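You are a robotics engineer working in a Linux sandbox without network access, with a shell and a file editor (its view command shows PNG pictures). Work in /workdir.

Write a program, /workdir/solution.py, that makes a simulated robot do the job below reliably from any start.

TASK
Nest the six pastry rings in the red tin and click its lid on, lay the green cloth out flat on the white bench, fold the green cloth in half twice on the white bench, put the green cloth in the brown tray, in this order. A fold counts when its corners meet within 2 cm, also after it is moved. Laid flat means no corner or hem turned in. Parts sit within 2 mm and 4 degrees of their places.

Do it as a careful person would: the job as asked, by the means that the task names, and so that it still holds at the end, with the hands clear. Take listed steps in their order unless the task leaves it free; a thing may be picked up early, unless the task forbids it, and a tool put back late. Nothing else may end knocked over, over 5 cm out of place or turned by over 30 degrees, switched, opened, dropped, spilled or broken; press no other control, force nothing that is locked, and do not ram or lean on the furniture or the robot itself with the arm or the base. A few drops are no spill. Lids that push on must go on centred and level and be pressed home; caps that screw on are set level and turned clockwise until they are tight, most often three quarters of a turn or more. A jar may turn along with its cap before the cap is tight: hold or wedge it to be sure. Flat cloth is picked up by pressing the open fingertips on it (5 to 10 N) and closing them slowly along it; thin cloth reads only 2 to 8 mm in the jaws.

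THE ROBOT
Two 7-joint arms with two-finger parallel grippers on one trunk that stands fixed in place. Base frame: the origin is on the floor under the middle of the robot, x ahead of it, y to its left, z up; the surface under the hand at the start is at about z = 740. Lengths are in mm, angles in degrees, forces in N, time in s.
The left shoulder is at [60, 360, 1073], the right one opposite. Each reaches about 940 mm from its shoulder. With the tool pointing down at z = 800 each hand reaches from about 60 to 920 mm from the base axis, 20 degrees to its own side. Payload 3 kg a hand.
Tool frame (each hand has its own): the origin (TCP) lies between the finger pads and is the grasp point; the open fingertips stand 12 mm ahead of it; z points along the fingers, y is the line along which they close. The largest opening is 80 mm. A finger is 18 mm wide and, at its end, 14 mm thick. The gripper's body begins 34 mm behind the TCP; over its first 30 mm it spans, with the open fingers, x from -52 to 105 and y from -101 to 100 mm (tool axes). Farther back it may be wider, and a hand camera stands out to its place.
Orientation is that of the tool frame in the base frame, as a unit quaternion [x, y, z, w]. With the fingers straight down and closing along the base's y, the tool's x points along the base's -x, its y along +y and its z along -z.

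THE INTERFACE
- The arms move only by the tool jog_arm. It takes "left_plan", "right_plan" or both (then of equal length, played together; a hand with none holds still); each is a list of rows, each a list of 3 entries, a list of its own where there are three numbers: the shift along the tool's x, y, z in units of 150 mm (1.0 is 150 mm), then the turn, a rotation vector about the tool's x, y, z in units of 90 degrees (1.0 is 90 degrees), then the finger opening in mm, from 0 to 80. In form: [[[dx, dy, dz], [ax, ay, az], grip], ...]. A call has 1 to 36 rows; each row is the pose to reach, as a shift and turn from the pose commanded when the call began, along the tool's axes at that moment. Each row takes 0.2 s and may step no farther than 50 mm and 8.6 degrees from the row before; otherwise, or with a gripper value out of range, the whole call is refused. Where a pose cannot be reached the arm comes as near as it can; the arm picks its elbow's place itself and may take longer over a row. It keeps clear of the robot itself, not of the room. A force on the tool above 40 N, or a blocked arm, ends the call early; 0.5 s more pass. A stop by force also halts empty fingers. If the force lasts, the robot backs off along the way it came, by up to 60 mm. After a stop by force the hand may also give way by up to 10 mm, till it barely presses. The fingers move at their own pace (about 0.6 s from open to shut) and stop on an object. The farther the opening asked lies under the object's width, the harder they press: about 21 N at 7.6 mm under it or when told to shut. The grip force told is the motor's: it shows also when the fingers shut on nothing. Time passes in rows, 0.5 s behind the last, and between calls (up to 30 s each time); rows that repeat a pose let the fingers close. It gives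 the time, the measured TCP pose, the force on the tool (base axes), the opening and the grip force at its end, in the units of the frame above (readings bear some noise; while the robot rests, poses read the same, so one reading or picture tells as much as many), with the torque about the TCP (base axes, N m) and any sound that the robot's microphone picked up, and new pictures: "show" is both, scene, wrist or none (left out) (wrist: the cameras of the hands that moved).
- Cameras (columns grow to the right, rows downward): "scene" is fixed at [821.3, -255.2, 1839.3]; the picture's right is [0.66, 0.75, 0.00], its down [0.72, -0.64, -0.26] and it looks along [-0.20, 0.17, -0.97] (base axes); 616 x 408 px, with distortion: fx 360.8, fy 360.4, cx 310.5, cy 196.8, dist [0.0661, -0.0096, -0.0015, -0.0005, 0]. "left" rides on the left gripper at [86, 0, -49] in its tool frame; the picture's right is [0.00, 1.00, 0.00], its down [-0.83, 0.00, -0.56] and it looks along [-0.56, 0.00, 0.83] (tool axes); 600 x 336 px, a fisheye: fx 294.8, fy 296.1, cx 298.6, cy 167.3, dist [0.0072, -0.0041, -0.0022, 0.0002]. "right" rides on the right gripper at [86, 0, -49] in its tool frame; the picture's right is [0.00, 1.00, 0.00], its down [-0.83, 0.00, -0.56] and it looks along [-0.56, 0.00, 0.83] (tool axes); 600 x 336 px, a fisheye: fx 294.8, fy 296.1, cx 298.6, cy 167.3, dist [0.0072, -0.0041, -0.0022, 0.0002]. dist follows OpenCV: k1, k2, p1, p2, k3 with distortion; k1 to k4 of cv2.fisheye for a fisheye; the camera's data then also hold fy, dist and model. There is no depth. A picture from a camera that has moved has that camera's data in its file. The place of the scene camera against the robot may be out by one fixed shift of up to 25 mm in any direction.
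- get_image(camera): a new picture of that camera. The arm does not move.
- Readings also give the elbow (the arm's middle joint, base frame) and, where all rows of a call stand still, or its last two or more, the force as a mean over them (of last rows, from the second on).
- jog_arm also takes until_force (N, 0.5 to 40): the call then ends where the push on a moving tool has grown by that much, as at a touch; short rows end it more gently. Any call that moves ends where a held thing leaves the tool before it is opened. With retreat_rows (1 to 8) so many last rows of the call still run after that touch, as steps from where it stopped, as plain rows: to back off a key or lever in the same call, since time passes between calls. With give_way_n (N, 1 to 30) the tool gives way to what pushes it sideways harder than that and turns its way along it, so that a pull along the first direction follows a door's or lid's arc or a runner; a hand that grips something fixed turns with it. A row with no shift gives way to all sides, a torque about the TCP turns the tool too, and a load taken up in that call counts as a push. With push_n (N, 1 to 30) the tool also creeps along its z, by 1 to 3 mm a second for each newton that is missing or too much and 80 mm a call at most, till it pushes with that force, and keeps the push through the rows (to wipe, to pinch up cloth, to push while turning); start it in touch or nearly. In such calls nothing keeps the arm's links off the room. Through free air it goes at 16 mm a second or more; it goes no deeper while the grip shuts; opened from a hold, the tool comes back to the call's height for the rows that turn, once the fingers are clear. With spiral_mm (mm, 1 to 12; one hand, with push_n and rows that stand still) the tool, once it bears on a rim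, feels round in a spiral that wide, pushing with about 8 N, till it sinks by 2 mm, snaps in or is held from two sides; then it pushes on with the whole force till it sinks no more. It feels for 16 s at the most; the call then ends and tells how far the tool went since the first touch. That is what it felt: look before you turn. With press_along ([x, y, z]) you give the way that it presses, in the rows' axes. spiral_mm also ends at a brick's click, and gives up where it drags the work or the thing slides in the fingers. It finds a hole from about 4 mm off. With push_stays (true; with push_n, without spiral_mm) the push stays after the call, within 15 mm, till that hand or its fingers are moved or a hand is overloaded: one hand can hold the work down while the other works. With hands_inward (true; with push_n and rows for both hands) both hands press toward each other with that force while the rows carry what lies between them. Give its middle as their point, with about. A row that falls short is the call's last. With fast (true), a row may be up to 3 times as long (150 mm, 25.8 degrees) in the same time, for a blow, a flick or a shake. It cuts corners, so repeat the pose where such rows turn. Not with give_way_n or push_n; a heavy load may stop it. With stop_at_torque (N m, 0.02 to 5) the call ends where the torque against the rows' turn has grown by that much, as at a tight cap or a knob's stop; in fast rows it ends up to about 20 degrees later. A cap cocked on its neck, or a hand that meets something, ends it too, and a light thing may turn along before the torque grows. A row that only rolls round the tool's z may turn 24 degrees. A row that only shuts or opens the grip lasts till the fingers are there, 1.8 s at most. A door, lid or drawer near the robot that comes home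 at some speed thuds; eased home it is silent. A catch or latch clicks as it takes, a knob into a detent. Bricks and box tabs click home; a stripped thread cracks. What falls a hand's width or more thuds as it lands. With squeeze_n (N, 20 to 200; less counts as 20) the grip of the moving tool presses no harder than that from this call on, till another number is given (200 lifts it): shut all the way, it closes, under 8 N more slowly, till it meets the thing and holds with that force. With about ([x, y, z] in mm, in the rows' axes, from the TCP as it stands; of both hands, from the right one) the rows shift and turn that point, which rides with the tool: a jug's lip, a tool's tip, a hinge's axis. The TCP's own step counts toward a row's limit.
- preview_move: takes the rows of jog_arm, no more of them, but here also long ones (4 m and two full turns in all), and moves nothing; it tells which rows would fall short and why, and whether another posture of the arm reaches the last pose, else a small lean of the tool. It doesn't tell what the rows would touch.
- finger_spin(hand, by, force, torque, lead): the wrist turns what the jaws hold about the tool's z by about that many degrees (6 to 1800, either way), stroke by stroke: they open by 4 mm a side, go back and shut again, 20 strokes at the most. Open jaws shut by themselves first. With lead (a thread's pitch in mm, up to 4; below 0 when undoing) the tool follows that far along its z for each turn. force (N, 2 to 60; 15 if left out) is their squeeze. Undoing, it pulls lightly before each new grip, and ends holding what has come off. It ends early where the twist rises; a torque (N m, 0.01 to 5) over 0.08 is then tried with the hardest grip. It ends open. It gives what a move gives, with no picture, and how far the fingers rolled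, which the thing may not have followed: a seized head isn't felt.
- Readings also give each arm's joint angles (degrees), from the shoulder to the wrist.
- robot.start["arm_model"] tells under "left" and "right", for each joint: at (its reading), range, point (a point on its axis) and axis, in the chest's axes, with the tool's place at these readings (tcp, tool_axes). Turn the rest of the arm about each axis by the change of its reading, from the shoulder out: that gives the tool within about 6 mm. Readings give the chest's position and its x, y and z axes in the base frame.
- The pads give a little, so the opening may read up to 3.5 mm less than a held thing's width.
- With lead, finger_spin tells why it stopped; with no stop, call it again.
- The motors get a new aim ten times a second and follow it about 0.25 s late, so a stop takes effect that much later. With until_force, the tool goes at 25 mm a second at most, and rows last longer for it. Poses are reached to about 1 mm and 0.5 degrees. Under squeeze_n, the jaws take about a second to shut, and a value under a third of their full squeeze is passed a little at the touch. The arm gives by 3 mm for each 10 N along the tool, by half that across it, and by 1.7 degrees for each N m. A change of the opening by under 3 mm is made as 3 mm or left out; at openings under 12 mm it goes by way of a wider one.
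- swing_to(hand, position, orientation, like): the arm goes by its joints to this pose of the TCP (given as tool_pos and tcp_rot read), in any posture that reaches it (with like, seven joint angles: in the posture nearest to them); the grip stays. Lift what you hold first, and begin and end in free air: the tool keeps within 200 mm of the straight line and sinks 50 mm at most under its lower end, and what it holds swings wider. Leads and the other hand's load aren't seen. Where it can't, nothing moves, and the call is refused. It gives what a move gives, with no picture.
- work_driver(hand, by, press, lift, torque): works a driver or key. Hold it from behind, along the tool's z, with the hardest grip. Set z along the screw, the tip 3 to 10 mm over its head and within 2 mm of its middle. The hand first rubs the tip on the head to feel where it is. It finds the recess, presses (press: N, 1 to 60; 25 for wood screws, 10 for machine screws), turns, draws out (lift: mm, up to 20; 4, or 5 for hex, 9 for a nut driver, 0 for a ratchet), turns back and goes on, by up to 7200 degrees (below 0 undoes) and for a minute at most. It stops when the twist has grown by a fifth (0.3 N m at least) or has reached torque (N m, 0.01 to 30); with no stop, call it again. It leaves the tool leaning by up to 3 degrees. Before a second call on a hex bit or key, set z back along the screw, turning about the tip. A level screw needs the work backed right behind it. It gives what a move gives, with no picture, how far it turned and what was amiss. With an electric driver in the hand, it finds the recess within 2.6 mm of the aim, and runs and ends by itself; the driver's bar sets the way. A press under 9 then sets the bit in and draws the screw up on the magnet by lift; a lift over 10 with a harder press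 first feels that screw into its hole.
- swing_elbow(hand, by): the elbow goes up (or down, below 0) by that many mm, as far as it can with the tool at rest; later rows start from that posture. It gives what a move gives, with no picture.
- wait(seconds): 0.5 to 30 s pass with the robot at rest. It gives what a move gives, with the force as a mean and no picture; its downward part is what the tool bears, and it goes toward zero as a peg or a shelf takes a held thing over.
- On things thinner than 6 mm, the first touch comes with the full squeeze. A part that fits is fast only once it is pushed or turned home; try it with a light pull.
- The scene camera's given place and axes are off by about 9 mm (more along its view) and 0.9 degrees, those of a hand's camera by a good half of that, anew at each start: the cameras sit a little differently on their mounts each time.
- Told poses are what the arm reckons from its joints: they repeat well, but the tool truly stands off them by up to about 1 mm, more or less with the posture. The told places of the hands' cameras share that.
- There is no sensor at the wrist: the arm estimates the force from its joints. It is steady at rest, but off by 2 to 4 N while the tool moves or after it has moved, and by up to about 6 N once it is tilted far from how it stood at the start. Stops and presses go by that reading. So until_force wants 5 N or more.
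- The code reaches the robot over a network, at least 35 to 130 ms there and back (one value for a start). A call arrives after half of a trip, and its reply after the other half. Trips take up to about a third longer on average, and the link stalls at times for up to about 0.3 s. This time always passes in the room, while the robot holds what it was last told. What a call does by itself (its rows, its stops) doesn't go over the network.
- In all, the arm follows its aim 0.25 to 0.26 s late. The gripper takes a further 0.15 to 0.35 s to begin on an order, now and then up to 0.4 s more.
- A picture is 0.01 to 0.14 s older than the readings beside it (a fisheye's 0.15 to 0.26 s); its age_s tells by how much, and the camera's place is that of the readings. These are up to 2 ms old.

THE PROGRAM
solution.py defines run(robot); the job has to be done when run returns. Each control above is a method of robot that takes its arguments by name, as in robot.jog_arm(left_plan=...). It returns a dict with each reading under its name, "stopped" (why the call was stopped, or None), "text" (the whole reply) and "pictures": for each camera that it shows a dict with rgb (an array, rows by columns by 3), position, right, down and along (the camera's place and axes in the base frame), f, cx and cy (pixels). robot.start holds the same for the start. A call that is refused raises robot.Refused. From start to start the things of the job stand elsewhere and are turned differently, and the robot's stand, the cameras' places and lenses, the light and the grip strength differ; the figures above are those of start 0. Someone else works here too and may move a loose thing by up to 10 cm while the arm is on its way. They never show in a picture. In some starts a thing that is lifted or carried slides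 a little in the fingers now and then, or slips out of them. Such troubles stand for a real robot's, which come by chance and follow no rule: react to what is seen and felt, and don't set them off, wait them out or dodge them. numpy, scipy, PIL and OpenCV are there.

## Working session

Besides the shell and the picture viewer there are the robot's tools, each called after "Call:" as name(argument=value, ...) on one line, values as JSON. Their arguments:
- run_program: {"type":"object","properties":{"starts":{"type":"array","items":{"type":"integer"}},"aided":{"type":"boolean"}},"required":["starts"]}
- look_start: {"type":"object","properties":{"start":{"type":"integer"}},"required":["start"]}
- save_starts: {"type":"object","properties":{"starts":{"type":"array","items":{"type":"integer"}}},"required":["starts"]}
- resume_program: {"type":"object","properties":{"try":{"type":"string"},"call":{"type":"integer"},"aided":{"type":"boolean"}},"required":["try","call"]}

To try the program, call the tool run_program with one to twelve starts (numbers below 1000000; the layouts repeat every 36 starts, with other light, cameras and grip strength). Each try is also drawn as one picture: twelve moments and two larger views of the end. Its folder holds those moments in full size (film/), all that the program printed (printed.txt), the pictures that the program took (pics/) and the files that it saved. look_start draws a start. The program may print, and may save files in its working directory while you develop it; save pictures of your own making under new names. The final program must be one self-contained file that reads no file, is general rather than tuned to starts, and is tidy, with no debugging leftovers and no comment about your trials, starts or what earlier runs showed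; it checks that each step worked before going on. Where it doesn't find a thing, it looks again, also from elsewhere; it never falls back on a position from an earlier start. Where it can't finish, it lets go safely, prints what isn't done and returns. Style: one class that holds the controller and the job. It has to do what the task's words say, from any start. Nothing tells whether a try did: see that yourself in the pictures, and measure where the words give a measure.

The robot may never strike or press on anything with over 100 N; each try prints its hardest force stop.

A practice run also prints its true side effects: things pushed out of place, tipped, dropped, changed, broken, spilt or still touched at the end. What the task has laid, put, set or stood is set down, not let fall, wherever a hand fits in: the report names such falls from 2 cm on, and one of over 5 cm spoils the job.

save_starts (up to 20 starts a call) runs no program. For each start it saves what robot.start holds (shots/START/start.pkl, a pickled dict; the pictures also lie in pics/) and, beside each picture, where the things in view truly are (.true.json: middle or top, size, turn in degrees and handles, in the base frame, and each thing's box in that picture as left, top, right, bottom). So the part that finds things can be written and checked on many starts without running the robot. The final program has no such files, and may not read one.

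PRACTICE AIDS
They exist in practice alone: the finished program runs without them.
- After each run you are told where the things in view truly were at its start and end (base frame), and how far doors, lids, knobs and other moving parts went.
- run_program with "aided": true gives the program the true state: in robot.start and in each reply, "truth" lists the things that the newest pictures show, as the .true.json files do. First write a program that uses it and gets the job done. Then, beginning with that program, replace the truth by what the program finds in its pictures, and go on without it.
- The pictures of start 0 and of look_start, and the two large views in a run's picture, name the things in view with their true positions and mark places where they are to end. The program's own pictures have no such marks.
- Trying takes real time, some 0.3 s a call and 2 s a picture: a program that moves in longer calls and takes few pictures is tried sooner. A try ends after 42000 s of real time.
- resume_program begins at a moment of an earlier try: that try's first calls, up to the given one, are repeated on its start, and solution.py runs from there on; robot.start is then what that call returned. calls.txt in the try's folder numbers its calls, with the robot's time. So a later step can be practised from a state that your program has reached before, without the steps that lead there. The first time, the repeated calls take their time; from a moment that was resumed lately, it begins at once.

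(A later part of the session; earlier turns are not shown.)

```bash
cd /workdir && wc -l src/* dev/*.py && cat build.sh
```

```text
   449 src/10_head.py
   273 src/20_cloth_vision.py
   186 src/30_control.py
   432 src/40_rings.py
    90 src/50_room.py
   395 src/60_cloth.py
   201 src/70_fold.py
    30 src/80_job.py
     4 src/90_run.py
    61 dev/base.py
    17 dev/bite.py
    22 dev/c1.py
    24 dev/c2.py
    61 dev/c3.py
     8 dev/c4.py
    19 dev/c5.py
     6 dev/c6.py
    12 dev/c7.py
   107 dev/cd.py
    33 dev/chain.py
    14 dev/cl.py
    45 dev/dev.py
    23 dev/e1.py
    28 dev/e2.py
    13 dev/e3.py
    10 dev/e4.py
     8 dev/ed.py
    45 dev/f1.py
    59 dev/g0.py
     5 dev/g1.py
    30 dev/g2.py
    33 dev/g3.py
    32 dev/g4.py
     2 dev/g5.py
    23 dev/h1.py
    17 dev/h2.py
    29 dev/kin.py
    31 dev/mock.py
    16 dev/off.py
    15 dev/p1.py
    28 dev/p2.py
     2 dev/r4.py
    16 dev/s1.py
    12 dev/t1.py
    25 dev/t10.py
    15 dev/t11.py
    26 dev/t12.py
    29 dev/t2.py
    39 dev/t3.py
    22 dev/t4.py
    16 dev/t5.py
    25 dev/t6.py
    20 dev/t7.py
    11 dev/t8.py
    23 dev/t9.py
    33 dev/y0.py
    24 dev/y1.py
     8 dev/y2.py
     8 dev/y3.py
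    17 dev/y4.py
    50 dev/z0.py
     9 dev/z1.py
    10 dev/z2.py
    20 dev/z3.py
    27 dev/z4.py
  3423 total
#!/bin/bash
cd /workdir
if [ -n "$1" ]; then cat src/[1-8]*.py dev/dev.py "$@" > solution.py; else cat src/*.py > solution.py; fi
python3 -m py_compile solution.py && date
```

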